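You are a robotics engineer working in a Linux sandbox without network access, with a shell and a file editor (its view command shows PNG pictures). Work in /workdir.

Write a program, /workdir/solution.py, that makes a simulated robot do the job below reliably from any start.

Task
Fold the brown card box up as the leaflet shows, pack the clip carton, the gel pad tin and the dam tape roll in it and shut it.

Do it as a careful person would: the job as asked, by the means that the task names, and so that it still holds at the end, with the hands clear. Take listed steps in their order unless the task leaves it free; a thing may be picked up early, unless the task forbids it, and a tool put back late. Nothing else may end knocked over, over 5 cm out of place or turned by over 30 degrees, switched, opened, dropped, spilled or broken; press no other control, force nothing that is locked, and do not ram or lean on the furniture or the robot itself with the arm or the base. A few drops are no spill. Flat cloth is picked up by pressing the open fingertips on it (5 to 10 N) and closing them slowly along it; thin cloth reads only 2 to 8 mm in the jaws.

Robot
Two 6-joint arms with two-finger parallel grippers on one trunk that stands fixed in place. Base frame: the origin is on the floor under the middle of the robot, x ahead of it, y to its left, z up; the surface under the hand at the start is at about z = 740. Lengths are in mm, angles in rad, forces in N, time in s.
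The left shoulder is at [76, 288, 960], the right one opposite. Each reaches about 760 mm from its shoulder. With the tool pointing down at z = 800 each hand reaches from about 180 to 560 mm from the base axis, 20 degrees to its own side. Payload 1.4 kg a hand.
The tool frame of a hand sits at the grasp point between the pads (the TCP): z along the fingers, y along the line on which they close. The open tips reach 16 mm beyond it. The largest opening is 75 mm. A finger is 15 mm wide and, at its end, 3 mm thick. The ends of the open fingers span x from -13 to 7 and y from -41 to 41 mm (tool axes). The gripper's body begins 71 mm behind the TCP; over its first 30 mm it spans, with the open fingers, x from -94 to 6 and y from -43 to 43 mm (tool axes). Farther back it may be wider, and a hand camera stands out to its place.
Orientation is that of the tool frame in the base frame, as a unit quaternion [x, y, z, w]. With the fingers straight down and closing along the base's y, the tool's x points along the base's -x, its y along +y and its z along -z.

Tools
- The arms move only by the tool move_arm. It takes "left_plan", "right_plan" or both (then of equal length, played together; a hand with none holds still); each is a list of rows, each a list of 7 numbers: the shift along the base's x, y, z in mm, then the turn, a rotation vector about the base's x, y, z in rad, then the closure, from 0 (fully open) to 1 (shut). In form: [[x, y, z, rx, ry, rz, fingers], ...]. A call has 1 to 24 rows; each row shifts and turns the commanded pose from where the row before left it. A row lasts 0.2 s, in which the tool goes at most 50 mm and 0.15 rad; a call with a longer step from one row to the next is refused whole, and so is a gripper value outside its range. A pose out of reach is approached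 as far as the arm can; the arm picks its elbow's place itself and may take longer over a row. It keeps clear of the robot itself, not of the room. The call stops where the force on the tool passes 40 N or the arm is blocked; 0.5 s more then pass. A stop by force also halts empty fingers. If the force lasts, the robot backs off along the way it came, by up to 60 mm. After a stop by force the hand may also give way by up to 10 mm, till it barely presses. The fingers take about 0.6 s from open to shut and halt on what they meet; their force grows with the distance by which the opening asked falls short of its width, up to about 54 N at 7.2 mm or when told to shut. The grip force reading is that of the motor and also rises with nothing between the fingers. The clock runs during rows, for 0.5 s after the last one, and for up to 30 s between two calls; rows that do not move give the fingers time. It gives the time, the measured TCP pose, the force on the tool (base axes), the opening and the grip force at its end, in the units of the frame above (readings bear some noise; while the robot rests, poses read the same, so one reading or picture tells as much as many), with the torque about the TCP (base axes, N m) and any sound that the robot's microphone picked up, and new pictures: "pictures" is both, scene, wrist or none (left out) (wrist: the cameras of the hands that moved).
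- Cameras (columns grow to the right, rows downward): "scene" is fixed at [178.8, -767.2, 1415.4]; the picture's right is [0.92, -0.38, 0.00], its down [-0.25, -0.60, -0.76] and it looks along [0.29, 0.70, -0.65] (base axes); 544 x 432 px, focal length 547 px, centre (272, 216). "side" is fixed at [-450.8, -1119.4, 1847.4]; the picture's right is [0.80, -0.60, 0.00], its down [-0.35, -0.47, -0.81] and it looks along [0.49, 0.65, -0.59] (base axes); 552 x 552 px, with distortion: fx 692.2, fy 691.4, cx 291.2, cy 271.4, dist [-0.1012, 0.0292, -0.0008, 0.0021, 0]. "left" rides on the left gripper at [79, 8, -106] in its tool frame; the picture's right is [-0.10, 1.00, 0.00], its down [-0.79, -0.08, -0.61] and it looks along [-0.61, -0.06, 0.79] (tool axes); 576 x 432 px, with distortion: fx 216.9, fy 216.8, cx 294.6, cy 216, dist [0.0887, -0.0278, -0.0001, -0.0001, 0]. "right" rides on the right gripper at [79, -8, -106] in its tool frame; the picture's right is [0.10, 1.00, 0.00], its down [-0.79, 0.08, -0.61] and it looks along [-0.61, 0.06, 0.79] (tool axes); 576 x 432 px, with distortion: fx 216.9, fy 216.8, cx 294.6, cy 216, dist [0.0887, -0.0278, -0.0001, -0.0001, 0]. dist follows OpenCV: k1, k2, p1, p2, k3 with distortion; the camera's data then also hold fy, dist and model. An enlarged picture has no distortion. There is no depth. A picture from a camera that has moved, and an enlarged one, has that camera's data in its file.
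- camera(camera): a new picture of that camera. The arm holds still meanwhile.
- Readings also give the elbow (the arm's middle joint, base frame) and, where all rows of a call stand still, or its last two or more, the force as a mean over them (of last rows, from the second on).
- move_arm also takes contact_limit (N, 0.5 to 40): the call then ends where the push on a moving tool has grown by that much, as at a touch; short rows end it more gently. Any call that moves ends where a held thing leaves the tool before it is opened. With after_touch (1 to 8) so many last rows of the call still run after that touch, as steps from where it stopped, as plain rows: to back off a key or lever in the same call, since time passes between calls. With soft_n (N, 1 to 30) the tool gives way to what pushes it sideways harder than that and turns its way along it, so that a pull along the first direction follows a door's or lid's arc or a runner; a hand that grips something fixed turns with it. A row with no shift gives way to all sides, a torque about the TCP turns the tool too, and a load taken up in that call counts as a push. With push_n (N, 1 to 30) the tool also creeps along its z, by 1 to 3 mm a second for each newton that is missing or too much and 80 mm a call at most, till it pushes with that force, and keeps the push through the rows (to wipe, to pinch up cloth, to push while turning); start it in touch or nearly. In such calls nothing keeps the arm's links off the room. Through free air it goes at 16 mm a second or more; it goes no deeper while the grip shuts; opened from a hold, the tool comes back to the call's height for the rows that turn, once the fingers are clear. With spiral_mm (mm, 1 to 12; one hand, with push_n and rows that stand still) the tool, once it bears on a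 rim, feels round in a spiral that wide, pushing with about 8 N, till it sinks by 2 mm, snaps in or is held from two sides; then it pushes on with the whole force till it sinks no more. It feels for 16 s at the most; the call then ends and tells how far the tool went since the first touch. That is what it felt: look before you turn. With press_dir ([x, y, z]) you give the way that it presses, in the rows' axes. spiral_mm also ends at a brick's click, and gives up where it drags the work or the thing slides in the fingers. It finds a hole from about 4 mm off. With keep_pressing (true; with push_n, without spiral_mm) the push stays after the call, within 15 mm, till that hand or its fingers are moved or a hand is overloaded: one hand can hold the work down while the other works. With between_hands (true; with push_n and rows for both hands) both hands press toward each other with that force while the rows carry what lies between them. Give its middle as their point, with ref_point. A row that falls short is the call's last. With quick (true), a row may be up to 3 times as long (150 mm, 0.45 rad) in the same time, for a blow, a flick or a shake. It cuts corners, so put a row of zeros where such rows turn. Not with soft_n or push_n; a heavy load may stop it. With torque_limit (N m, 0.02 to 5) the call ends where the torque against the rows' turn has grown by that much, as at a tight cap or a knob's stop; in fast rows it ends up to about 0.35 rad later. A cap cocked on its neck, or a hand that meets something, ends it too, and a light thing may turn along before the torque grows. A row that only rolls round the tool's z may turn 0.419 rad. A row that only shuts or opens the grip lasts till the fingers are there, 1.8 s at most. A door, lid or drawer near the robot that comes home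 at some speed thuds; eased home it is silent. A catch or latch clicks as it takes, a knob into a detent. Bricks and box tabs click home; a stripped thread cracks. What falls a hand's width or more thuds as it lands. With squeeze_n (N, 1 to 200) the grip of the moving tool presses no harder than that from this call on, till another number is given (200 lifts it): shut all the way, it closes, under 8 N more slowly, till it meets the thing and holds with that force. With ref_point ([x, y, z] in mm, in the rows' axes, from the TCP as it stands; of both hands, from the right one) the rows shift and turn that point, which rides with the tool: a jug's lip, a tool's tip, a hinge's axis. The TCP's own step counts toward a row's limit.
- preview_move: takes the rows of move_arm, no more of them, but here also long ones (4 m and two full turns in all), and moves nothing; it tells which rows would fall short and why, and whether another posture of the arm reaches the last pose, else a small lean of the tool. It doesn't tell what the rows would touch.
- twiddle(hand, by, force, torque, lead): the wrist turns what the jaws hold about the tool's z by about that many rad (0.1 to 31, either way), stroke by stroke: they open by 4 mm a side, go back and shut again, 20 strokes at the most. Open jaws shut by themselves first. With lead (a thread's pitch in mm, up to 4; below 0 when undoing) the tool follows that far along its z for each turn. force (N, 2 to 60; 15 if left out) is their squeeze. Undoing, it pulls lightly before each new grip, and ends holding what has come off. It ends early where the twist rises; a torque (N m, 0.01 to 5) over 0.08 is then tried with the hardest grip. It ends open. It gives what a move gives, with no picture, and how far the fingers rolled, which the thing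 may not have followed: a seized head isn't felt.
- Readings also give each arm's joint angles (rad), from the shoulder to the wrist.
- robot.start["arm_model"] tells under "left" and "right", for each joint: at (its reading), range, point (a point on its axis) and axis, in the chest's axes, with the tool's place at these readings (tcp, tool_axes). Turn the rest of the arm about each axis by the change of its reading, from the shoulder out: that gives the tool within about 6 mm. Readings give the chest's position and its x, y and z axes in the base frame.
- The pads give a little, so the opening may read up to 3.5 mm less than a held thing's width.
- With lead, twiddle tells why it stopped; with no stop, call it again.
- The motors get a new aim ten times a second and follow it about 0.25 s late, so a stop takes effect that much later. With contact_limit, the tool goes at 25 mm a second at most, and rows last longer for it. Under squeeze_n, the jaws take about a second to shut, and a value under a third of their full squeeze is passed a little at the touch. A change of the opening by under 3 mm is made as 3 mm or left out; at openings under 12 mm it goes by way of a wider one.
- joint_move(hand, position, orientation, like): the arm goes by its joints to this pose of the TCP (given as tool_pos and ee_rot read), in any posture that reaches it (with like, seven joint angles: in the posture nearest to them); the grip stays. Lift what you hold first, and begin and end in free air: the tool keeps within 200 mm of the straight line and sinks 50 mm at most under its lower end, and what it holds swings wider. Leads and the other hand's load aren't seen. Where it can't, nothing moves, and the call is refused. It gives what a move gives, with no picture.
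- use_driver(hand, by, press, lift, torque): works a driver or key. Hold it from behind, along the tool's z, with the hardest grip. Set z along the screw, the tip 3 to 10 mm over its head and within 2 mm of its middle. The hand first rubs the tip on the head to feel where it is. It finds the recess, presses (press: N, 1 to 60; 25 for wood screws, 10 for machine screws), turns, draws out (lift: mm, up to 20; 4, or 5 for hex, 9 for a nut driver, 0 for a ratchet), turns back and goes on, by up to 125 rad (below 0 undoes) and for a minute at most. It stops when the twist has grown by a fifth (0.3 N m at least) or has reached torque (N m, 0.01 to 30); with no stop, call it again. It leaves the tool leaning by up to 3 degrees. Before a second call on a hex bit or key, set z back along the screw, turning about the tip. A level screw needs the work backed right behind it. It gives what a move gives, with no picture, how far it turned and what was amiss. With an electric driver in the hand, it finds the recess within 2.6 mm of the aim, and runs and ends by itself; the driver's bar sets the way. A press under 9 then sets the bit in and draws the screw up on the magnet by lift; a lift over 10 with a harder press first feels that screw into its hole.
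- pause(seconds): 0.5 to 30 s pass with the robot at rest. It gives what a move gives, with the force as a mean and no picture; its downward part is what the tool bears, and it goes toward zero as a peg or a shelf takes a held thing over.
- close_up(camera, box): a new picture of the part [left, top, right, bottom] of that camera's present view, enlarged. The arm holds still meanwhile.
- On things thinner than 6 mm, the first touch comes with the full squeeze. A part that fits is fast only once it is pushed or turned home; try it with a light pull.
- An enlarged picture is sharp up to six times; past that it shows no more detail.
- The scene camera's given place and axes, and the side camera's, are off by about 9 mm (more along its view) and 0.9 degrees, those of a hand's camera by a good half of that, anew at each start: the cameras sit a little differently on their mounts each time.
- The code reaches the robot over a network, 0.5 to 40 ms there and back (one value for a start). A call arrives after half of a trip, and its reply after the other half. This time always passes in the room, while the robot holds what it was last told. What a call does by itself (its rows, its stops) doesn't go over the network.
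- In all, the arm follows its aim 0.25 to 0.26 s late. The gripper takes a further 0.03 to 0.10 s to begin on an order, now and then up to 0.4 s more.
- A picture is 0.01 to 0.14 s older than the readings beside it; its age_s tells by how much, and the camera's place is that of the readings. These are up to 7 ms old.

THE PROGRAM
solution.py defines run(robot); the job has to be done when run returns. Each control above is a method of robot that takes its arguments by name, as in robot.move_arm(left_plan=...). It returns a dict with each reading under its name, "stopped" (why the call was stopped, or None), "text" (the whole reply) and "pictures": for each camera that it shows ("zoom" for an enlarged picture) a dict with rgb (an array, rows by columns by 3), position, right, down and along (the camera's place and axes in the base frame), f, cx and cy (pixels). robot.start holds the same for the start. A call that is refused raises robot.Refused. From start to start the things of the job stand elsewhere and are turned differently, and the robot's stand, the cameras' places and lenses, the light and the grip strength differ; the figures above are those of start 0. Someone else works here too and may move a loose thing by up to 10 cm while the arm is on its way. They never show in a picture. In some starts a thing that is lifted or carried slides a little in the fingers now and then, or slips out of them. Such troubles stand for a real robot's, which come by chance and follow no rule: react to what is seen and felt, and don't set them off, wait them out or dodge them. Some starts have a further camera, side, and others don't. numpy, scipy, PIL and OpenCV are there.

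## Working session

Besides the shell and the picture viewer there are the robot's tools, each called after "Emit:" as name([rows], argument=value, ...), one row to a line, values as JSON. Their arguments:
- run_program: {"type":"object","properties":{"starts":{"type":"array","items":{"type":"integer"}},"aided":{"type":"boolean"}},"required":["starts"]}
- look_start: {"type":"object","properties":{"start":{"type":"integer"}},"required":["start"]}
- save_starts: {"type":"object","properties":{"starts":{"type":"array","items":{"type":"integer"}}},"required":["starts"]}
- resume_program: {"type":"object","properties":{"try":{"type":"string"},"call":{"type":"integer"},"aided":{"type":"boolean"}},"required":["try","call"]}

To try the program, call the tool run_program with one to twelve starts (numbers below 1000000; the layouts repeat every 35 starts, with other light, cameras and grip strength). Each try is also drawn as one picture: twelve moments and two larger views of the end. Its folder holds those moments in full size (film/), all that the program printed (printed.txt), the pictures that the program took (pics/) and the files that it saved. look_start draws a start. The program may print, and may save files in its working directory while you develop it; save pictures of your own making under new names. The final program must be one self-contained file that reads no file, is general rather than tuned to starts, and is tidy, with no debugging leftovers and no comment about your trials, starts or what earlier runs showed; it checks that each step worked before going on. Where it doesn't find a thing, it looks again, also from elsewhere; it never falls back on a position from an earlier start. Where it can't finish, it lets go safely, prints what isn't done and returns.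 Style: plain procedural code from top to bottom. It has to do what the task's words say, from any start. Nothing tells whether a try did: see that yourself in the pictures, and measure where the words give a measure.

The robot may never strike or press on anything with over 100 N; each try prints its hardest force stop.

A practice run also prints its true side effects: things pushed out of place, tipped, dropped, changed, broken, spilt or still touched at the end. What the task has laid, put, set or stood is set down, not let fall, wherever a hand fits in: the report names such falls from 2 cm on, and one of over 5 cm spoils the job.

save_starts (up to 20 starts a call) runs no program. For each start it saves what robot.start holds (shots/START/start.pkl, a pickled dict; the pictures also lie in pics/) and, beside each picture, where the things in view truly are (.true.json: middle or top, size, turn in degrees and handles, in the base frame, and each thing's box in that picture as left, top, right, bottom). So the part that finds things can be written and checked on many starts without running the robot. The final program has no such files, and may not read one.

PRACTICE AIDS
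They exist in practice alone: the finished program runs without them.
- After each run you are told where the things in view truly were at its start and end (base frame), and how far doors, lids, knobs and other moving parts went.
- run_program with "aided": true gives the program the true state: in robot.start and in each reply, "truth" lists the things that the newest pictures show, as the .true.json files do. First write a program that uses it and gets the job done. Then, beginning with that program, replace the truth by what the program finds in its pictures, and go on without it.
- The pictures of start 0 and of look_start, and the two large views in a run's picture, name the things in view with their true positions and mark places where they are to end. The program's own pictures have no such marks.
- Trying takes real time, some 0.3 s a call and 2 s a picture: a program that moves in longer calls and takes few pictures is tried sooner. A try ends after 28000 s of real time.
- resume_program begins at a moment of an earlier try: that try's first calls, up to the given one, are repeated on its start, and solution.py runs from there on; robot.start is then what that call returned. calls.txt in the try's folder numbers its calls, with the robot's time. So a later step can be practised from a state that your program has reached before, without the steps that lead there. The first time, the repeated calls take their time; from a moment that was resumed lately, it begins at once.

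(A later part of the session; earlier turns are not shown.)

```bash
cd /workdir; cat q1.py q2.py
```

```text
import cv2
import numpy as np
from scipy.ndimage import map_coordinates
from scipy.optimize import least_squares
from scipy.spatial.transform import Rotation

HANDS = ('left', 'right')
SIDE = {'left': 1, 'right': -1}
OTHER = {'left': 'right', 'right': 'left'}
TABLE = 740.0
UP = np.array([0, 0, 1.0])
DOWN = np.diag([-1.0, 1, -1])
TIP = np.array([0, 0, 16.0])
S = {}  # what the program knows: readings, aims, calibration, the box and the things


class Trouble(Exception):
    """A step can't be done or didn't work."""


# ---------------------------------------------------------------- geometry

def vec(*v):
    return np.array(v, float)


def unit(v):
    return np.asarray(v, float) / np.linalg.norm(v)


def rot(v):
    return cv2.Rodrigues(np.asarray(v, float))[0]


def about(axis, degrees):
    return rot(np.radians(degrees) * np.asarray(axis, float))


def rotvec(R):
    return Rotation.from_matrix(R).as_rotvec()


def wrap(degrees):
    return (degrees + 180) % 360 - 180


def heading(v):
    return np.degrees(np.arctan2(v[1], v[0]))


def frame(z, y):
    """Tool axes with the fingers along z, closing along y as nearly as can be."""
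    z = unit(z)
    x = unit(np.cross(y, z))
    return np.column_stack([x, np.cross(z, x), z])


# ---------------------------------------------------------------- the arms' kinematics

FLANGE = np.array([[0, 0, 1.0], [0, 1, 0], [-1, 0, 0]])
LOW = vec(-2.6, -1.536, 0.035, -1.536, -1.536, -2.059)
HIGH = vec(2.6, 2.059, 3.054, 1.536, 1.536, 2.059)
WEIGHTS = vec(0, 14.4, 9.6, 4.5, 3.5, 7.4)  # N, of the link after each joint
FLEX = vec(0.6, 0.6, 1.1, 8, 14, 8) / 1000  # rad per N m that a joint gives way unseen by its reading


def forward(hand, q):
    """The TCP's place and axes for joint angles q, with a point and the axis of each joint."""
    R = rot([0, 0, q[0]])
    p = vec(60, 300 * SIDE[hand], 960)
    points, axes = [p], [UP]
    p = p + 20 * R[:, 0]
    for angle, link in ((q[1], [0, 0, 264]), (q[2] - np.pi / 2, [245, 0, 60]), (q[3], [74, 0, 0])):
        points.append(p)
        axes.append(R[:, 1])
        R = R @ rot([0, angle, 0])
        p = p + R @ link
    R = R @ rot([0, 0, q[4]])
    points += [p, p]
    axes += [R[:, 2], R[:, 0]]
    R = R @ rot([q[5], 0, 0]) @ FLANGE
    return p + 166.3 * R[:, 2] + 44 * R[:, 0], R, np.array(points), np.array(axes)


def inverse(hand, p, R):
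    """Joint angles for a pose of the TCP, or None beyond the arm's length."""
    wrist = p - 166.3 * R[:, 2] - 44 * R[:, 0] - [60, 300 * SIDE[hand], 960]
    swing = np.arctan2(wrist[1], wrist[0])
    M = rot([0, 0, -swing]) @ R @ FLANGE.T
    pitch = np.arctan2(-M[2, 0], M[0, 0])
    out = np.hypot(wrist[0], wrist[1]) - 20 - 74 * np.cos(pitch)
    up = wrist[2] + 74 * np.sin(pitch)
    span, upper, fore = np.hypot(out, up), 264, 252.24
    if not 30 < span < upper + fore - 0.5:
        return None
    a = np.arctan2(up, out) + np.arccos((upper ** 2 + span ** 2 - fore ** 2) / (2 * upper * span))
    b = np.arctan2(up - upper * np.sin(a), out - upper * np.cos(a)) - np.arctan2(60, 245)
    return vec(swing, np.pi / 2 - a, a - b, pitch + b, np.arcsin(np.clip(M[1, 0], -1, 1)), np.arctan2(-M[1, 2], M[1, 1]))


def torques(hand, q, force, at):
    """The joints' torques (N m) from the arm's weight, and those that press with a force at the tool's point `at`."""
    p, R, points, axes = forward(hand, q)
    middles = np.vstack([points[0], (points[1:4] + points[2:5]) / 2, points[4] + 20 * R[:, 2], p + R @ [-30, 0, -100]])
    moments = np.cumsum((WEIGHTS[:, None] * middles)[::-1], 0)[::-1] - np.cumsum(WEIGHTS[::-1])[::-1, None] * points
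    return (axes[:, 1] * moments[:, 0] - axes[:, 0] * moments[:, 1]) / 1000, np.cross(axes, p + R @ at - points) @ force / 1000


def mount(hand, cal):
    """The turn and the shift by which the arm's foot is off its given place."""
    foot, tilt = vec(60, 300 * SIDE[hand], 960), rot([cal[9], cal[10] - 0.013, 0])
    return tilt, foot + cal[6:9] - tilt @ foot


def joints_for(hand, p, R):
    """The joint readings at which the TCP truly has this pose."""
    tilt, shift = mount(hand, S['cal'][hand])
    q = inverse(hand, tilt.T @ (p - shift), tilt.T @ R)
    return None if q is None else q - S['cal'][hand][:6] - FLEX * torques(hand, q, np.zeros(3), TIP)[0]


def margin(hand, p, R):
    """How far (rad) a pose of the TCP keeps from the joints' ends and from the stretched arm."""
    q = joints_for(hand, p, R)
    return -1.0 if q is None else min((q - LOW).min(), (HIGH - q).min(), q[2] - 0.5)


def read_pose(hand, reply=None):
    reply = reply or S['reply']
    return np.array(reply[hand + '_tool_pos'], float), Rotation.from_quat(reply[hand + '_ee_rot']).as_matrix()


def read_joints(hand, reply=None):
    a, s = (reply or S['reply'])[hand + '_joint angles'], SIDE[hand]
    q = inverse(hand, *read_pose(hand, reply))
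    return vec(-s * a[0], a[1], a[3], a[4], s * (a[5] - np.pi / 2), -s * a[6]) if q is None else q


def true_pose(hand, q=None, cal=None, force=np.zeros(3), at=TIP):
    """Where the TCP truly is at the joint readings q."""
    cal = S['cal'][hand] if cal is None else cal
    q = (read_joints(hand) if q is None else q) + cal[:6]
    weight, press = torques(hand, q, force, at)
    (p, R), (tilt, shift) = forward(hand, q + FLEX * (weight - press / 2))[:2], mount(hand, cal)
    return tilt @ p + shift, tilt @ R


def place_of(hand, at=TIP):
    p, R = true_pose(hand, force=S['arm'][hand]['force'], at=S['arm'][hand]['at'])
    return p + R @ at


# ---------------------------------------------------------------- motion

STIFF = vec(80, 80, 80, 10, 10, 10)  # N m per rad
LAG = np.array([[-5, -17, -19, -15, -13, -10], [6, 19, 13, 13, 14, 12]]) / 1000  # rad by which each joint trails, either way


def way(p=None, R=None, grip=None, force=None, at=None, seconds=0):
    """A way point: the tool's point `at` goes to p and presses with `force`; what is left out stays."""
    return dict(p=p, R=R, grip=grip, force=force, at=at, seconds=seconds)


def adopt(hand):
    """Take the arm's present pose as its aim."""
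    arm = S['arm'][hand]
    arm['sent'] = read_pose(hand)
    arm['p'], arm['R'] = true_pose(hand)
    arm['force'], arm['sense'] = np.zeros(3), np.zeros(6)


def resync(hand):
    """Make sure of what the arm is commanded to, after a call that fell short. The hand must be in free air."""
    p, R = read_pose(hand)
    try:
        S['reply'] = S['robot'].joint_move(hand=hand, position=p.tolist(), orientation=Rotation.from_matrix(R).as_quat().tolist())
    except S['robot'].Refused as refusal:
        print(f'The {hand} arm stays as it is: {refusal}')
    adopt(hand)
    S['arm'][hand].update(sent=(p, R), lag=LAG)


def sample(ways, speed, turn):
    """Cut way points into states 0.2 s apart, as many for each hand."""
    now = {h: {k: S['arm'][h][k] for k in ('p', 'R', 'grip', 'force', 'at')} for h in ways}
    path = {h: [] for h in ways}
    for i in range(max(map(len, ways.values()))):
        legs, seconds = {}, 0.2
        for h in ways:
            w = ways[h][i] if i < len(ways[h]) else way()
            a = now[h]
            b = {k: a[k] if w[k] is None else np.asarray(w[k], float) for k in ('R', 'grip', 'force', 'at')}
            first = a['p'] + a['R'] @ b['at']
            last = first if w['p'] is None else np.asarray(w['p'], float)
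            b['p'] = last - b['R'] @ b['at']
            twist = rotvec(b['R'] @ a['R'].T)
            seconds = max(seconds, w['seconds'], np.linalg.norm(last - first) / speed, np.linalg.norm(b['p'] - a['p']) / 200,
                          np.linalg.norm(twist) / turn, np.linalg.norm(b['force'] - a['force']) / 30)
            legs[h], now[h] = (a, b, first, last, twist), b
        count = int(np.ceil(seconds * 5 - 1e-6))
        for h, (a, b, first, last, twist) in legs.items():
            for u in np.arange(1, count + 1) / count:
                R = rot(twist * u) @ a['R']
                path[h].append(dict(p=first + (last - first) * u - R @ b['at'], R=R, at=b['at'],
                                    grip=float(a['grip'] + (b['grip'] - a['grip']) * u),
                                    force=a['force'] + (b['force'] - a['force']) * u))
    return path


def friction(hand, q):
    """By what factor each joint's friction exceeds its usual value: the shoulder's grows with its load."""
    return vec(1, 0.28 + abs(torques(hand, q, np.zeros(3), TIP)[0][1]) / 10, 1, 1, 1, 1)


def aims(hand, path):
    """Poses to command so that the soft arm follows the path: friction and the wanted force are fed forward."""
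    arm = S['arm'][hand]
    before, sense, lag, out = joints_for(hand, arm['p'], arm['R']), arm['sense'], arm['lag'], []
    for state in path:
        q = joints_for(hand, state['p'], state['R'])
        if q is None or (q < LOW).any() or (q > HIGH).any():
            raise Trouble(f'the {hand} hand does not reach {np.round(state["p"])}')
        step, before = q - (q if before is None else before), q
        sense, lag = np.clip(sense + step / 0.002, -1, 1), LAG + (lag - LAG) * np.exp(-np.abs(step) / 0.25)
        press = torques(hand, q, state['force'], state['at'])[1]
        aim = np.clip(q + (lag[0] + (lag[1] - lag[0]) * (sense + 1) / 2) * friction(hand, q) + press * (FLEX / 2 + 1 / STIFF), LOW, HIGH)
        out.append(dict(state, sense=sense, lag=lag, sent=forward(hand, aim)[:2]))
    return out


def move(ways, speed=200, turn=0.65, hold=2, slipping=0, **options):
    """Run way points, given by hand. Where card is meant to slip between the fingers, the move goes on after so many stops for that."""
    ways = {h: w if isinstance(w, list) else [w] for h, w in ways.items()}
    plan = {h: aims(h, path) for h, path in sample(ways, speed, turn).items()}
    sent = {h: S['arm'][h]['sent'] for h in plan}
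    rows = []
    for i in range(len(next(iter(plan.values())))):
        step = {h: np.r_[plan[h][i]['sent'][0] - sent[h][0], rotvec(plan[h][i]['sent'][1] @ sent[h][1].T)] for h in plan}
        parts = int(max(max(np.linalg.norm(d[:3]) / 49, np.linalg.norm(d[3:]) / 0.148) for d in step.values())) + 1
        rows += [{h: [*map(float, step[h] / parts), plan[h][i]['grip']] for h in plan}] * parts
        sent = {h: plan[h][i]['sent'] for h in plan}
    rows += [{h: [0.0] * 6 + [plan[h][-1]['grip']] for h in plan}] * hold
    pictures = options.pop('pictures', None)
    for i in range(0, len(rows), 24):
        if pictures and i + 24 >= len(rows):
            options['pictures'] = pictures
        reply = S['reply'] = S['robot'].move_arm(**{h + '_plan': [r[h] for r in rows[i:i + 24]] for h in plan}, **options)
        S['clicks'] += reply['text'].count('click')
        if reply['stopped'] or 'short by' in reply['text']:
            kept = {h: way(arm['p'] + arm['R'] @ arm['at'], arm['R'], force=arm['force']) for h, arm in S['arm'].items()}
            for h in HANDS if reply['stopped'] else plan:
                adopt(h)
            for h in plan:
                S['arm'][h]['grip'] = rows[i][h][6]
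            if slipping and 'left the tool' in str(reply['stopped']):
                return move(kept | ways, speed=speed, turn=turn, hold=hold, slipping=slipping - 1, **options)
            raise Trouble(f'a move was cut short ({reply["stopped"] or "out of reach"})')
    for h in plan:
        S['arm'][h].update(plan[h][-1])


def settle(*hands, within=1.0):
    """Bring hands that touch nothing nearer to their aims, learning how far each joint trails here."""
    for _ in range(4):
        off = [h for h in hands if np.linalg.norm(place_of(h) - S['arm'][h]['p'] - S['arm'][h]['R'] @ TIP) > within]
        for h in hands:
            arm, q = S['arm'][h], read_joints(h)
            trail, miss = (inverse(h, *arm['sent']) - q) / friction(h, q), joints_for(h, arm['p'], arm['R']) - q
            arm['lag'] = np.where([arm['sense'] < -0.9, arm['sense'] > 0.9], np.clip(trail, LAG - 0.015, LAG + 0.015), arm['lag'])
            if h in off:
                arm['sense'] = np.where(np.abs(miss) > vec(1, 1, 1, 2, 2, 8) / 1000, np.sign(miss), arm['sense'])
        if not off:
            break
        move({h: way() for h in off})


def begin(robot):
    S.clear()
    S.update(robot=robot, reply=robot.start, cal={h: np.zeros(17) for h in HANDS}, scene=np.zeros(6), tips={h: [] for h in HANDS},
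             box=flat_box(400, 0, 0), things={}, busy=set(), clicks=0, locked=False)
    S['arm'] = {h: dict(grip=0.0, at=TIP, lag=LAG) for h in HANDS}
    S['lens'] = {h: hand_view(h, robot.start['pictures'][h]) for h in HANDS} | dict(scene=robot.start['pictures']['scene'])
    for h in HANDS:
        adopt(h)


# ---------------------------------------------------------------- the blank

def mirrored(outline):
    return [(-x, y) for x, y in outline[::-1]]


def whole(half):
    return half + mirrored(half)


def blank_panels():
    """Each panel's parent, a point and the axis of its crease, and its outline when flat (x to the right, y to the lid)."""
    panels = {
        'base': (None, None, None, whole([(86.5, -69), (86.5, 69)])),
        'front wall': ('base', (0, -69), (-1, 0), whole([(88, -118), (88, -69)])),
        'wall top': ('front wall', (0, -118), (-1, 0), whole([(84.3, -125), (84.3, -118)])),
        'inner wall': ('wall top', (0, -125), (-1, 0),
                       whole([(31, -172.2), (31, -175.2), (65, -175.2), (65, -172.2), (81, -172.2), (81, -125)])),
        'back wall': ('base', (0, 69), (1, 0), whole([(86.7, 69), (86.7, 118.3)])),
        'lid': ('back wall', (0, 118.3), (1, 0), whole([(82, 118.3), (82, 246.2)])),
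        'lid flap': ('lid', (0, 246.2), (1, 0), whole([(77, 246.2), (65.5, 288)]))}
    for s, name, turn in ((1, 'right', list), (-1, 'left', mirrored)):
        panels[name + ' side'] = ('base', (86.5 * s, 0), (0, -s), turn([(86.5, -66.8), (136, -66.8), (136, 66.8), (86.5, 66.8)]))
        panels[name + ' front ear'] = (name + ' side', (0, -65.6), (-1, 0),
                                       turn([(90, -65.6), (90, -125.5), (124.5, -125.5), (134, -105.5), (134, -65.6)]))
        panels[name + ' back ear'] = (name + ' side', (0, 65.7), (1, 0),
                                      turn([(90, 65.7), (134, 65.7), (134, 102.5), (124.5, 123), (90, 123)]))
        panels[name + ' lid wing'] = ('lid', (82 * s, 0), (0, -s),
                                      turn([(82, 125.5), (89, 127), (99, 133), (108, 144), (117, 159), (123.5, 170.5), (123.5, 225), (82, 240.9)]))
    return panels


def within(outline, x, y):
    outline = np.asarray(outline, float)
    inside = np.zeros(np.shape(x), bool)
    for (x0, y0), (x1, y1) in zip(outline, np.roll(outline, -1, 0)):
        if y0 != y1:
            inside ^= ((y0 > y) != (y1 > y)) & (x < x0 + (y - y0) * (x1 - x0) / (y1 - y0))
    return inside


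def edge_points():
    """Points along the panels' edges: panel, place, outward direction, and whether the edge is a crease."""
    slot = [(29.3, -65.2), (29.3, -60.3), (66, -60.3), (66, -65.2)]
    rows = []
< truncated 13 characters >tline in [*enumerate(p[3] for p in PANELS.values()), (0, slot), (0, mirrored(slot))]:
        outline = np.array(outline, float)
        for a, b in zip(outline, np.roll(outline, -1, 0)):
            count, along = int(np.linalg.norm(b - a) / 4), unit(b - a)
            rows += [[i, *(a + (b - a) * (k + 0.5) / count), along[1], -along[0]] for k in range(count)]
    rows = np.array(rows)
    beyond = (rows[:, 1:3] + 0.4 * rows[:, 3:5]).T
    crease = np.any([within(p[3], *beyond) & (rows[:, 0] != i) for i, p in enumerate(PANELS.values())], 0)
    return rows[:, 0].astype(int), rows[:, 1:3], rows[:, 3:5], crease


PANELS = blank_panels()
INDEX = {name: i for i, name in enumerate(PANELS)}
EDGE_PANEL, EDGE_PLACE, EDGE_OUT, EDGE_CREASE = edge_points()


def flat_box(x, y, yaw):
    return dict(p=vec(x, y, TABLE + 1.5), R=about(UP, yaw), angles=np.zeros(len(PANELS)))  # the base's own angle is its tilt


def panel_frames(box):
    """For each panel the turn and the shift that take its flat coordinates to the base frame."""
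    tilt, crease = about([-1, 0, 0], box['angles'][0]), vec(0, 69, 0)
    turns, shifts = [box['R'] @ tilt], [box['p'] + box['R'] @ (crease - tilt @ crease)]
    for degrees, (parent, point, axis, _) in list(zip(box['angles'], PANELS.values()))[1:]:
        R, t = turns[INDEX[parent]], shifts[INDEX[parent]]
        fold, point = about([*axis, 0], degrees), vec(*point, 0)
        turns.append(R @ fold)
        shifts.append(t + R @ (point - fold @ point))
    return np.array(turns), np.array(shifts)


def changed(box, **angles):
    new = dict(box, angles=box['angles'].copy())
    for name, degrees in angles.items():
        new['angles'][INDEX[name.replace('_', ' ')]] = degrees
    return new


def angle(name):
    return S['box']['angles'][INDEX[name]]


def pose_on(box, name, point, R):
    """Where a point and axes of the flat blank lie on their panel."""
    turn, shift = (part[INDEX[name]] for part in panel_frames(box))
    return shift + turn @ point, turn @ R


def outline_points(box):
    """Points along all the panels' edges, as they are folded."""
    turns, shifts = panel_frames(box)
    return shifts[EDGE_PANEL] + np.einsum('nij,nj->ni', turns[EDGE_PANEL, :, :2], EDGE_PLACE)


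# ---------------------------------------------------------------- cameras

def project(cam, points):
    d = (np.asarray(points, float) - cam['position']) @ cam['axes']
    depth = np.maximum(d[..., 2], 1e-3)
    x, y = np.clip(d[..., 0] / depth, -1.9, 1.9), np.clip(d[..., 1] / depth, -1.9, 1.9)
    k1, k2, p1, p2, k3 = cam['dist']
    r2 = np.minimum(x * x + y * y, cam['r2'])
    scale = 1 + k1 * r2 + k2 * r2 ** 2 + k3 * r2 ** 3
    x, y = x * scale + 2 * p1 * x * y + p2 * (r2 + 2 * x * x), y * scale + p1 * (r2 + 2 * y * y) + 2 * p2 * x * y
    return np.stack([x, y], -1) * cam['focal'] + cam['centre']


def camera_of(picture):
    axes = Rotation.from_matrix(np.column_stack([picture['right'], picture['down'], picture['along']])).as_matrix()
    height, width = picture['rgb'].shape[:2]
    return dict(rgb=picture['rgb'], position=np.array(picture['position'], float), axes=axes, size=vec(width, height),
                focal=vec(picture['f'], picture.get('fy') or picture['f']), centre=vec(picture['cx'], picture['cy']),
                dist=np.zeros(5) if picture.get('dist') is None else picture['dist'],
                r2=1.1 * (width ** 2 + height ** 2) / (2 * picture['f']) ** 2)


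def nudged(cam, change):
    return dict(cam, position=cam['position'] + change[:3], axes=rot(change[3:6]) @ cam['axes'])


def hand_view(hand, picture):
    """A hand camera's picture with the camera in the tool's axes, and the joints' readings."""
    cam, (p, R) = camera_of(picture), read_pose(hand)
    return dict(cam, position=R.T @ (cam['position'] - p), axes=R.T @ cam['axes'], hand=hand, joints=read_joints(hand))


def in_base(view, cal=None):
    """The camera of a hand's view, placed in the base frame by the calibration."""
    cal = S['cal'][view['hand']] if cal is None else cal
    cam, (p, R) = nudged(view, cal[11:]), true_pose(view['hand'], view['joints'], cal)
    return dict(cam, position=p + R @ cam['position'], axes=R @ cam['axes'])


def pick(image, pixels, order=1):
    return map_coordinates(image, [pixels[..., 1] - 0.5, pixels[..., 0] - 0.5], order=order, mode='nearest')


def in_picture(cam, pixels, border=4):
    return ((pixels > border) & (pixels < cam['size'] - border)).all(-1)


def brownness(rgb):
    """Red over blue: high on card, low on the table and the robot, whatever the shade."""
    rgb = cv2.GaussianBlur(rgb.astype(np.float32), (0, 0), 0.8) + 12
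    return np.log(rgb[..., 0] / rgb[..., 2])


def card_mask(rgb):
    """+1 on card, -1 on bright things of other colours, 0 on dark ones."""
    brown, bright = brownness(rgb), cv2.blur(rgb.max(2), (3, 3)) > 70
    level = cv2.threshold(np.uint8(np.clip(brown[bright], -0.2, 0.8) * 200 + 40), 0, 255, cv2.THRESH_OTSU)[0] / 200 - 0.2
    return np.where(brown > level, 1, -1).astype(np.float32) * bright


def top_view(cam, image, z, step):
    """An image of the camera laid onto the plane at height z, rows along x and columns along y."""
    x, y = np.meshgrid(np.arange(0, 950, step), np.arange(-700, 700, step), indexing='ij')
    pixels = project(cam, np.stack([x, y, np.full(x.shape, z)], -1))
    uv = np.float32(pixels - 0.5)
    return cv2.remap(image, uv[..., 0], uv[..., 1], cv2.INTER_LINEAR), in_picture(cam, pixels, 1)


def search_box(cam, box):
    """The box's place and turn, by its outline anywhere on the table, and how well that matches (up to 1)."""
    step, half, eye = 4, 85, cam['position']
    image, seen = top_view(cam, card_mask(cam['rgb']), TABLE + 3, step)
    image = np.pad(image * seen, half)
    best = (-1,)
    for yaw in range(-180, 180, 3):
        shape = np.zeros((2 * half + 1,) * 2, np.uint8)
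        for turn, shift, panel in zip(*panel_frames(dict(box, R=about(UP, yaw))), PANELS.values()):
            rays = shift + np.array(panel[3]) @ turn[:, :2].T - eye
            corners = (eye + rays * (TABLE + 3 - eye[2]) / rays[:, 2:] - box['p']) / step + half
            cv2.fillPoly(shape, [np.int32(corners[:, 1::-1] * 16)], 1, shift=4)
        template = np.float32(2.0 * shape - cv2.dilate(shape, np.ones((11, 11))))
        score = cv2.matchTemplate(image, template, cv2.TM_CCORR) / np.abs(template).sum()
        i, j = np.unravel_index(score.argmax(), score.shape)
        best = max(best, (score[i, j], i * step, j * step - 700, yaw))
    return dict(flat_box(*best[1:]), angles=box['angles']), best[0]


def flat_edges(box):
    """The cut edges on the upper face of the flat blank: points and outward directions."""
    cut = ~EDGE_CREASE
    return (np.c_[EDGE_PLACE[cut], np.full(cut.sum(), 1.5)] @ box['R'].T + box['p'],
            np.c_[EDGE_OUT[cut], np.zeros(cut.sum())] @ box['R'].T)


def align_roughly(cam, box, reach):
    """Turn the camera, by up to `reach` degrees, so that the flat blank's outline has card inside and none outside."""
    points, out = flat_edges(box)
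    mask = cv2.GaussianBlur(card_mask(cam['rgb']), (0, 0), 1.5)
    pairs = np.stack([points - 6 * out, points + 6 * out])[:, ::3]
    best, turn = -1e9, np.zeros(3)
    for span in (reach, reach / 3):
        centre = turn
        for step in np.stack(np.meshgrid(*[np.linspace(-span, span, n) for n in (11, 11, 5)]), -1).reshape(-1, 3):
            pixels = project(nudged(cam, np.r_[0, 0, 0, cam['axes'] @ np.radians(centre + step)]), pairs)
            values = pick(mask, pixels, 0) * in_picture(cam, pixels).all(0)
            if (values[0] - values[1]).sum() > best:
                best, turn = (values[0] - values[1]).sum(), centre + step
    return nudged(cam, np.r_[0, 0, 0, cam['axes'] @ np.radians(turn)])


def align(cam, box, reaches=(14, 8, 5, 3, 3)):
    """Move the camera so that the flat blank's outline lies on the picture's edges. Gives it and the count of points that fit."""
    points, out = flat_edges(box)
    rgb = cam['rgb'].astype(np.float32)
    card = cv2.GaussianBlur(rgb[..., 0] - rgb[..., 2], (0, 0), 0.7)
    robot = cv2.dilate(cv2.morphologyEx(np.uint8(rgb.max(2) < 70), cv2.MORPH_OPEN, np.ones((5, 5))), np.ones((7, 7)))
    change, fitting = np.zeros(6), 0
    for reach in reaches:
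        now = nudged(cam, change)
        pixels = project(now, points)
        along = project(now, points + np.cross(UP, out)) - pixels
        normal = along[:, ::-1] * [-1, 1] / (np.linalg.norm(along, axis=1)[:, None] + 1e-9)
        offsets = np.arange(-reach - 1, reach + 1.1, 0.5)
        line = pixels[:, None] + normal[:, None] * offsets[:, None]
        profile = pick(card, line)
        drop, offsets = (profile[:, :-4] - profile[:, 4:]) * (1 - pick(robot, line[:, 2:-2], 0)), offsets[2:-2]
        k = np.clip((drop * np.exp(-0.5 * (offsets / reach) ** 2)).argmax(1), 1, len(offsets) - 2)
        a, b, c = (drop[np.arange(len(k)), k + i] for i in (-1, 0, 1))
        found = pixels + normal * (offsets[k] + np.clip(0.25 * (a - c) / np.minimum(a - 2 * b + c, -1e-6), -0.5, 0.5))[:, None]
        ok = in_picture(cam, pixels) & (b > 12) & (a > 0) & (c > 0)
        if ok.sum() < 30:
            return cam, 0
        fit = least_squares(lambda v: np.r_[((project(nudged(cam, v), points[ok]) - found[ok]) * normal[ok]).sum(1), v / ([30] * 3 + [0.1] * 3)],
                            change, loss='cauchy', f_scale=reach / 6, x_scale=[1] * 3 + [0.005] * 3, max_nfev=15)
        change, fitting = fit.x, int((np.abs(fit.fun[:-6]) < 0.7).sum())
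    return nudged(cam, change), fitting


# ---------------------------------------------------------------- calibration

TIP_MARKS = np.array([[5.5, -38.65, 14.5], [5.5, 38.65, 14.5]])  # the open fingers' corners that stand out in their camera
CAL_SPREAD = np.r_[[0.008] * 3, [0.04] * 3, [4] * 3, [0.006] * 2, [6] * 3, [0.006] * 3]  # joints' zeros, arm's foot, camera's mount


def find_tips(view):
    """The pixels of the two open fingers' ends, or None against a dark ground."""
    grey, found = view['rgb'].astype(np.float32).mean(2), []
    for mark in TIP_MARKS:
        pixel = project(view, mark)
        along, corner = unit(pixel - project(view, mark * [0, 1.04, 0] - [0, 0, 10])), np.int32(pixel) - 32
        patch = cv2.resize(grey[corner[1]:corner[1] + 84, corner[0]:corner[0] + 64], None, fx=4, fy=4, interpolation=cv2.INTER_CUBIC)
        dark = np.percentile(patch, 4)
        labels = cv2.connectedComponents(np.uint8(patch < dark + 30))[1]
        if not labels[-1].any():
            return None
        points = np.argwhere(labels == np.bincount(labels[-1][labels[-1] > 0]).argmax())[:, ::-1]
        x, y = points[(points @ along).argmax()]
        if y < 24 or not 20 <= x < patch.shape[1] - 20:
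            return None
        light = np.percentile(patch[y - 24:y + 12, x - 20:x + 20], 65)
        labels = cv2.connectedComponents(np.uint8(patch < (dark + light) / 2 + 3))[1]
        if light < dark + 55 or not labels[y, x]:
            return None
        points = np.argwhere(labels == labels[y, x])[:, ::-1]
        far = points @ along
        end = points[far > far.max() - 12].mean(0)
        found.append((end + along * (far.max() - end @ along) + 0.5) / 4 + corner)
    return np.array(found)


def calibration_errors(values):
    """Misfits of both arms' calibration and the blank's spots to all that the hand cameras have seen."""
    cal, spots = dict(zip(HANDS, values[:34].reshape(2, 17))), values[34:].reshape(-1, 3)
    errors = [cal[h] / CAL_SPREAD for h in HANDS] + [(spots - S['spots']).ravel() / 1000]
    for view, spot, position, axes in S['views']:
        cam, box = in_base(view, cal[view['hand']]), flat_box(*spots[spot])
        errors.append((cam['position'] + 150 * cam['axes'][:, 2] - box['p'] - box['R'] @ (position + 150 * axes[:, 2])) / 0.7)
        errors.append(cv2.Rodrigues(cam['axes'] @ (box['R'] @ axes).T)[0].ravel() / 0.0025)
    for h in HANDS:
        if S['tips'][h]:
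            seen = np.median([tips for _, tips in S['tips'][h]], 0)
            errors.append((project(nudged(S['tips'][h][0][0], cal[h][11:]), TIP_MARKS) - seen).ravel() / 0.3)
    return np.concatenate(errors)


def learn_from(hand, picture, rough):
    """Fit the flat blank in a hand's picture, and improve the calibration and the blank's place by it."""
    view, box = hand_view(hand, picture), S['box']
    tips = find_tips(view) if S['arm'][hand]['grip'] == 0 else None
    if tips is not None:
        S['tips'][hand].append((dict(view, rgb=None), tips))
    cam, fitting = align(align_roughly(in_base(view), box, rough), box)
    if fitting < 110:
        return False
    S['views'].append((dict(view, rgb=None), len(S['spots']) - 1, box['R'].T @ (cam['position'] - box['p']), box['R'].T @ cam['axes']))
    recalibrate()
    return True


def recalibrate():
    values = np.r_[S['cal']['left'], S['cal']['right'], np.ravel(S['spots'])]
    steps = np.r_[CAL_SPREAD, CAL_SPREAD, np.ones(len(values) - 34)] / 100
    slopes = None
    for _ in range(4):
        errors = calibration_errors(values)
        if slopes is None:
            slopes = np.column_stack([calibration_errors(values + step) - errors for step in np.diag(steps)])
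            weights = np.ones(len(errors))
        else:
            weights = (1 + (errors / 3) ** 2) ** -0.5
        values = values - steps * np.linalg.lstsq(slopes * weights[:, None], errors * weights, rcond=None)[0]
    for h, cal in zip(HANDS, values[:34].reshape(2, 17)):
        arm = S['arm'][h]
        q, S['cal'][h] = joints_for(h, arm['p'], arm['R']), cal
        arm['p'], arm['R'] = true_pose(h, q)
    S['spots'] = list(values[34:].reshape(-1, 3))
    S['box'] = flat_box(*S['spots'][-1])


def viewing_poses(hand, count):
    """Poses of the fingertips from which the hand's camera sees much of the blank, with the joints as unlike as can be."""
    s, points = SIDE[hand], flat_edges(S['box'])[0][::4]
    lens, poses = S['lens'][hand], []
    for x, y, z, lean, pitch, roll in np.stack(np.meshgrid([310, 390, 470], [-60, 40, 140, 240], [815, 870], [-10, 20, 45], [-25, 5], [-65, -20, 25, 70]), -1).reshape(-1, 6):
        R = about([-s, 0, 0], lean) @ about([0, 1, 0], pitch) @ about(UP, roll * s) @ DOWN
        p = vec(x, y * s, z) - R @ TIP
        if margin(hand, p, R) > 0.2 and min((p + R @ [100, 0, -120])[0], (p + R @ [-44, 0, -200])[0]) > 220:
            pixels = project(dict(lens, position=p + R @ lens['position'], axes=R @ lens['axes']), points)
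            clear = in_picture(lens, pixels, 10) & (pixels[:, 1] < 190 + 0.6 * np.abs(pixels[:, 0] - 290))
            poses.append((clear.mean(), p + R @ TIP, R, joints_for(hand, p, R)))
    poses = sorted(poses, key=lambda pose: -pose[0])[:max(40, len(poses) // 3)]
    chosen = poses[:1]
    while len(chosen) < count:
        chosen.append(max(poses, key=lambda pose: min(np.linalg.norm(pose[3] - c[3]) for c in chosen)))
    return [pose[1:3] for pose in chosen]
```

```bash
cd /workdir; cat q3.py q4.py
```

```text
# ---------------------------------------------------------------- room for the hands

BALLS = np.array([[0, 0, 5, 12], [-12, 0, -25, 22], [-30, 0, -52, 33], [-44, 0, -125, 64], [85, 0, -115, 22], [-44, 0, -175, 44]], float)


def balls(p, R):
    """The middles of balls that cover a hand with its TCP at p."""
    return p + BALLS[:, :3] @ R.T


def gap_between(a, b):
    return (np.linalg.norm(a[..., :, None, :] - b[..., None, :, :], axis=-1) - BALLS[:, 3:] - BALLS[:, 3]).min((-1, -2))


def ease(hand, p, R):
    """Above 0 where a pose of the TCP is in reach and clear of the robot's body, 1 where it is well so."""
    return min(margin(hand, p, R) / 0.3, ((balls(p, R)[:, 0] - BALLS[:, 3]).min() - 150) / 40, 1.0)


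def clearance(p, R, opening, points):
    """About how far the nearest of some points is from the fingers, the body and the camera of a hand."""
    x, y, z = ((points - p) @ R).T
    y, up = np.abs(y), 16 - z
    finger = np.max([x - 6, (-6 - 0.6 * up - x) * 0.86, -up, up - 87, opening / 2 - y, y - opening / 2 - 3 - 0.22 * up], 0)
    body = np.max([x - 8, -100 - x, y - 46, 78 - up, up - 220], 0)
    camera = np.max([x - 102, -x, y - 22, np.abs(up - 128) - 24], 0)
    return min(finger.min(), body.min(), camera.min())


def tool(bulge=0, out=0, across=0):
    """Tool axes: fingers down, their slanted edges towards the heading `bulge`, the wrist leant along the first and the second axis."""
    return about([0, 1, 0], out) @ about([-1, 0, 0], across) @ about(UP, bulge) @ DOWN


def closure(opening):
    return 1 - opening / 75


def between(hand, first, last, parts):
    """Poses of the fingertips on the straight line between two, turned as the joints can follow."""
    ends = [joints_for(hand, p - R @ TIP, R) for p, R in (first, last)]
    if ends[0] is None or ends[1] is None:
        raise Trouble(f'the {hand} hand does not reach {np.round(last[0])}')
    return [(first[0] + (last[0] - first[0]) * u, true_pose(hand, ends[0] + (ends[1] - ends[0]) * u)[1]) for u in parts]


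def travel(ways, **options):
    """Take hands to their first way points over the top of the box, then along the rest."""
    points, legs = outline_points(S['box']), {}
    for h, path in ways.items():
        first, *rest = path if isinstance(path, list) else [path]
        arm = S['arm'][h]
        here, there = arm['p'] + arm['R'] @ TIP, first['p'] + first['R'] @ (TIP - first['at'])
        aside = np.linalg.norm(points[:, None, :2] - np.linspace(here, there, 12)[:, :2], axis=2).min(1)
        top = max((points[:, 2] - np.maximum(aside - 90, 0)).max() + 35, TABLE + 80)
        here[2], there[2] = max(here[2], top), max(there[2], top)
        poses = between(h, (here, arm['R']), (there, first['R']), (0.25, 0.5, 0.75)) + [(there, first['R'])]
        legs[h] = [way(here, force=np.zeros(3), at=TIP), *(way(*pose, first['grip']) for pose in poses), first, *rest]
    move(legs, **options)


def parked(hand):
    return way(np.multiply(POSTS[0], [1, SIDE[hand], 1]), DOWN, 0, np.zeros(3), TIP)


def lift_off(hand):
    move({hand: [way(force=np.zeros(3)), way(place_of(hand) + 90 * UP, at=TIP)]})


def let_go(hand, opening=34, back=60):
    """Open the fingers and draw them back along themselves."""
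    arm = S['arm'][hand]
    move({hand: [way(force=np.zeros(3)), way(grip=closure(opening), seconds=0.8), way(arm['p'] - back * arm['R'][:, 2], at=np.zeros(3))]},
         squeeze_n=200)
    S['busy'].discard(hand)


def back_off():
    """After a mishap: both hands let go, draw back, and get their commands in step again."""
    S['busy'].clear()
    for h in HANDS:
        p, R = read_pose(h)
        slack = np.clip(p - S['arm'][h]['sent'][0], -28, 28)
        grip = closure(min(S['reply'][h + '_width'] + 24, 75))
        away = (UP - R[:, 2]) * np.clip((TABLE + 200 - p[2]) / 8, 0, 9)
        rows = [[*map(float, slack), 0.0, 0.0, 0.0, S['arm'][h]['grip']]] + [[0.0] * 6 + [grip]] * 5 + [[*map(float, away), 0.0, 0.0, 0.0, grip]] * 5
        S['reply'] = S['robot'].move_arm(**{h + '_plan': rows}, squeeze_n=200)
        S['arm'][h]['grip'] = grip
        resync(h)


# ---------------------------------------------------------------- looking

POSTS = (280, 380, 900), (400, 280, 950), (370, 130, 950), (380, 490, 950)  # for the left fingertips; the right ones stand opposite


def looking(hand):
    """The way point from which a hand's camera looks down aslant at the box, from the hand's own side."""
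    s, middle = SIDE[hand], outline_points(S['box']).mean(0)
    return way([np.clip(middle[0] - 40, 330, 420), np.clip(middle[1], -80, 80) + 250 * s, 900], tool(80 * s, -10, 57 * s), 0, np.zeros(3), TIP)


def enlarged(cam, points):
    """A close-up of the part of the scene camera's view that holds these points."""
    pixels = project(cam, points)
    low, high = np.clip(pixels.min(0) - 12, 0, cam['size']), np.clip(pixels.max(0) + 12, 0, cam['size'])
    half = cam['size'] * np.clip(((high - low) / cam['size']).max(), 0.18, 1) / 2
    middle = np.clip((low + high) / 2, half, cam['size'] - half)
    return S['robot'].close_up(camera='scene', box=[int(v) for v in (*(middle - half), *(middle + half))])['pictures']['zoom']


def scene_camera(picture):
    return nudged(camera_of(picture), S['scene'])


def learn_scene():
    """Find by how much the scene camera is off, from the flat blank's outline in its latest picture."""
    given, cam = (read(S['reply']['pictures']['scene']) for read in (camera_of, scene_camera))
    cam = align(align_roughly(cam, S['box'], 2.5), S['box'], (6, 4, 3, 2, 2))[0]
    close = camera_of(enlarged(cam, outline_points(S['box'])))
    cam = align(dict(close, position=cam['position'], axes=cam['axes']), S['box'], (6, 4, 3, 3))[0]
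    S['scene'] = np.r_[cam['position'] - given['position'], rotvec(cam['axes'] @ given['axes'].T)]


def look(ways, pictures):
    """Take the hands to their way points. Gives the cameras with their pictures, the scene's first."""
    travel(ways, hold=3, pictures=pictures)
    pictures = S['reply']['pictures']
    return [scene_camera(pictures[n]) if n == 'scene' else in_base(hand_view(n, pictures[n])) for n in ('scene', *HANDS) if n in pictures]


def look_from(post):
    return look({h: way(np.multiply(post, [1, SIDE[h], 1]), DOWN, 0, np.zeros(3), TIP) for h in HANDS}, 'both')


def find_blank():
    """Find the flat blank from afar, from one post after the other until it shows."""
    for post in POSTS:
        S['cams'] = look_from(post)
        for cam in S['cams']:
            box, match = search_box(cam, flat_box(400, 0, 0))
            if match > 0.65:
                return box
    raise Trouble('the flat box is not to be seen')


def calibrate():
    """Learn from the flat blank where the fingers and all cameras truly are. It has to lie still meanwhile."""
    box = find_blank()
    for _ in range(3):
        S.update(box=box, views=[], spots=[vec(*box['p'][:2], heading(box['R'][:, 0]))])
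        good = dict.fromkeys(HANDS, 0)
        for h in HANDS:
            for p, R in viewing_poses(h, 10):
                travel({h: way(p, R, at=TIP)}, hold=3, pictures='wrist')
                good[h] += learn_from(h, S['reply']['pictures'][h], 10 if good[h] < 2 else 4)
                if good[h] == 6:
                    break
            travel({h: parked(h)})
        before, box = box, find_blank()
        if min(good.values()) >= 3 and np.linalg.norm(outline_points(box) - outline_points(before), axis=1).max() < 25:
            learn_scene()
            S['cams'][0] = scene_camera(S['reply']['pictures']['scene'])
            S['edge'] = table_edge(S['cams'])
            return
    raise Trouble('the hands could not be calibrated on the flat box')


def recheck_calibration():
    """Improve the calibration from the poses in which the hands will look, with the flat blank at its working place."""
    S['spots'].append(vec(*S['box']['p'][:2], heading(S['box']['R'][:, 0])))
    travel({h: looking(h) for h in HANDS}, hold=3, pictures='both')
    pictures = S['reply']['pictures']
    for h in HANDS:
        learn_from(h, pictures[h], 3)
    for h in HANDS:
        for p, R in viewing_poses(h, 2):
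            travel({OTHER[h]: parked(OTHER[h]), h: way(p, R, 0, at=TIP)}, hold=3)
            learn_from(h, S['robot'].camera(camera=h)['pictures'][h], 3)
    travel({h: parked(h) for h in HANDS}, pictures='scene')
    learn_scene()


def table_edge(cams):
    """The x of the table's front edge: the line across along which darker ground gives way to the table's own shade."""
    step, middle, votes = 4, np.s_[:, 65:285], 0
    for cam in cams:
        light, seen = (part[middle] for part in top_view(cam, np.log(cam['rgb'].mean(2, dtype=np.float32) + 5), TABLE, step))
        bare = seen & (cv2.erode(top_view(cam, card_mask(cam['rgb']), TABLE, step)[0][middle] * -1, np.ones((3, 3))) > 0.9)
        table = bare & (np.abs(light - np.median(light[85:140][bare[85:140]])) < 0.25)
        votes += ((light[3:93] - light[:90] > 0.12) & table[3:93] & table[9:99] & ~table[:90] & seen[:90]).sum(1)
    return (np.convolve(votes, np.ones(3), 'same').argmax() + 2) * step
```

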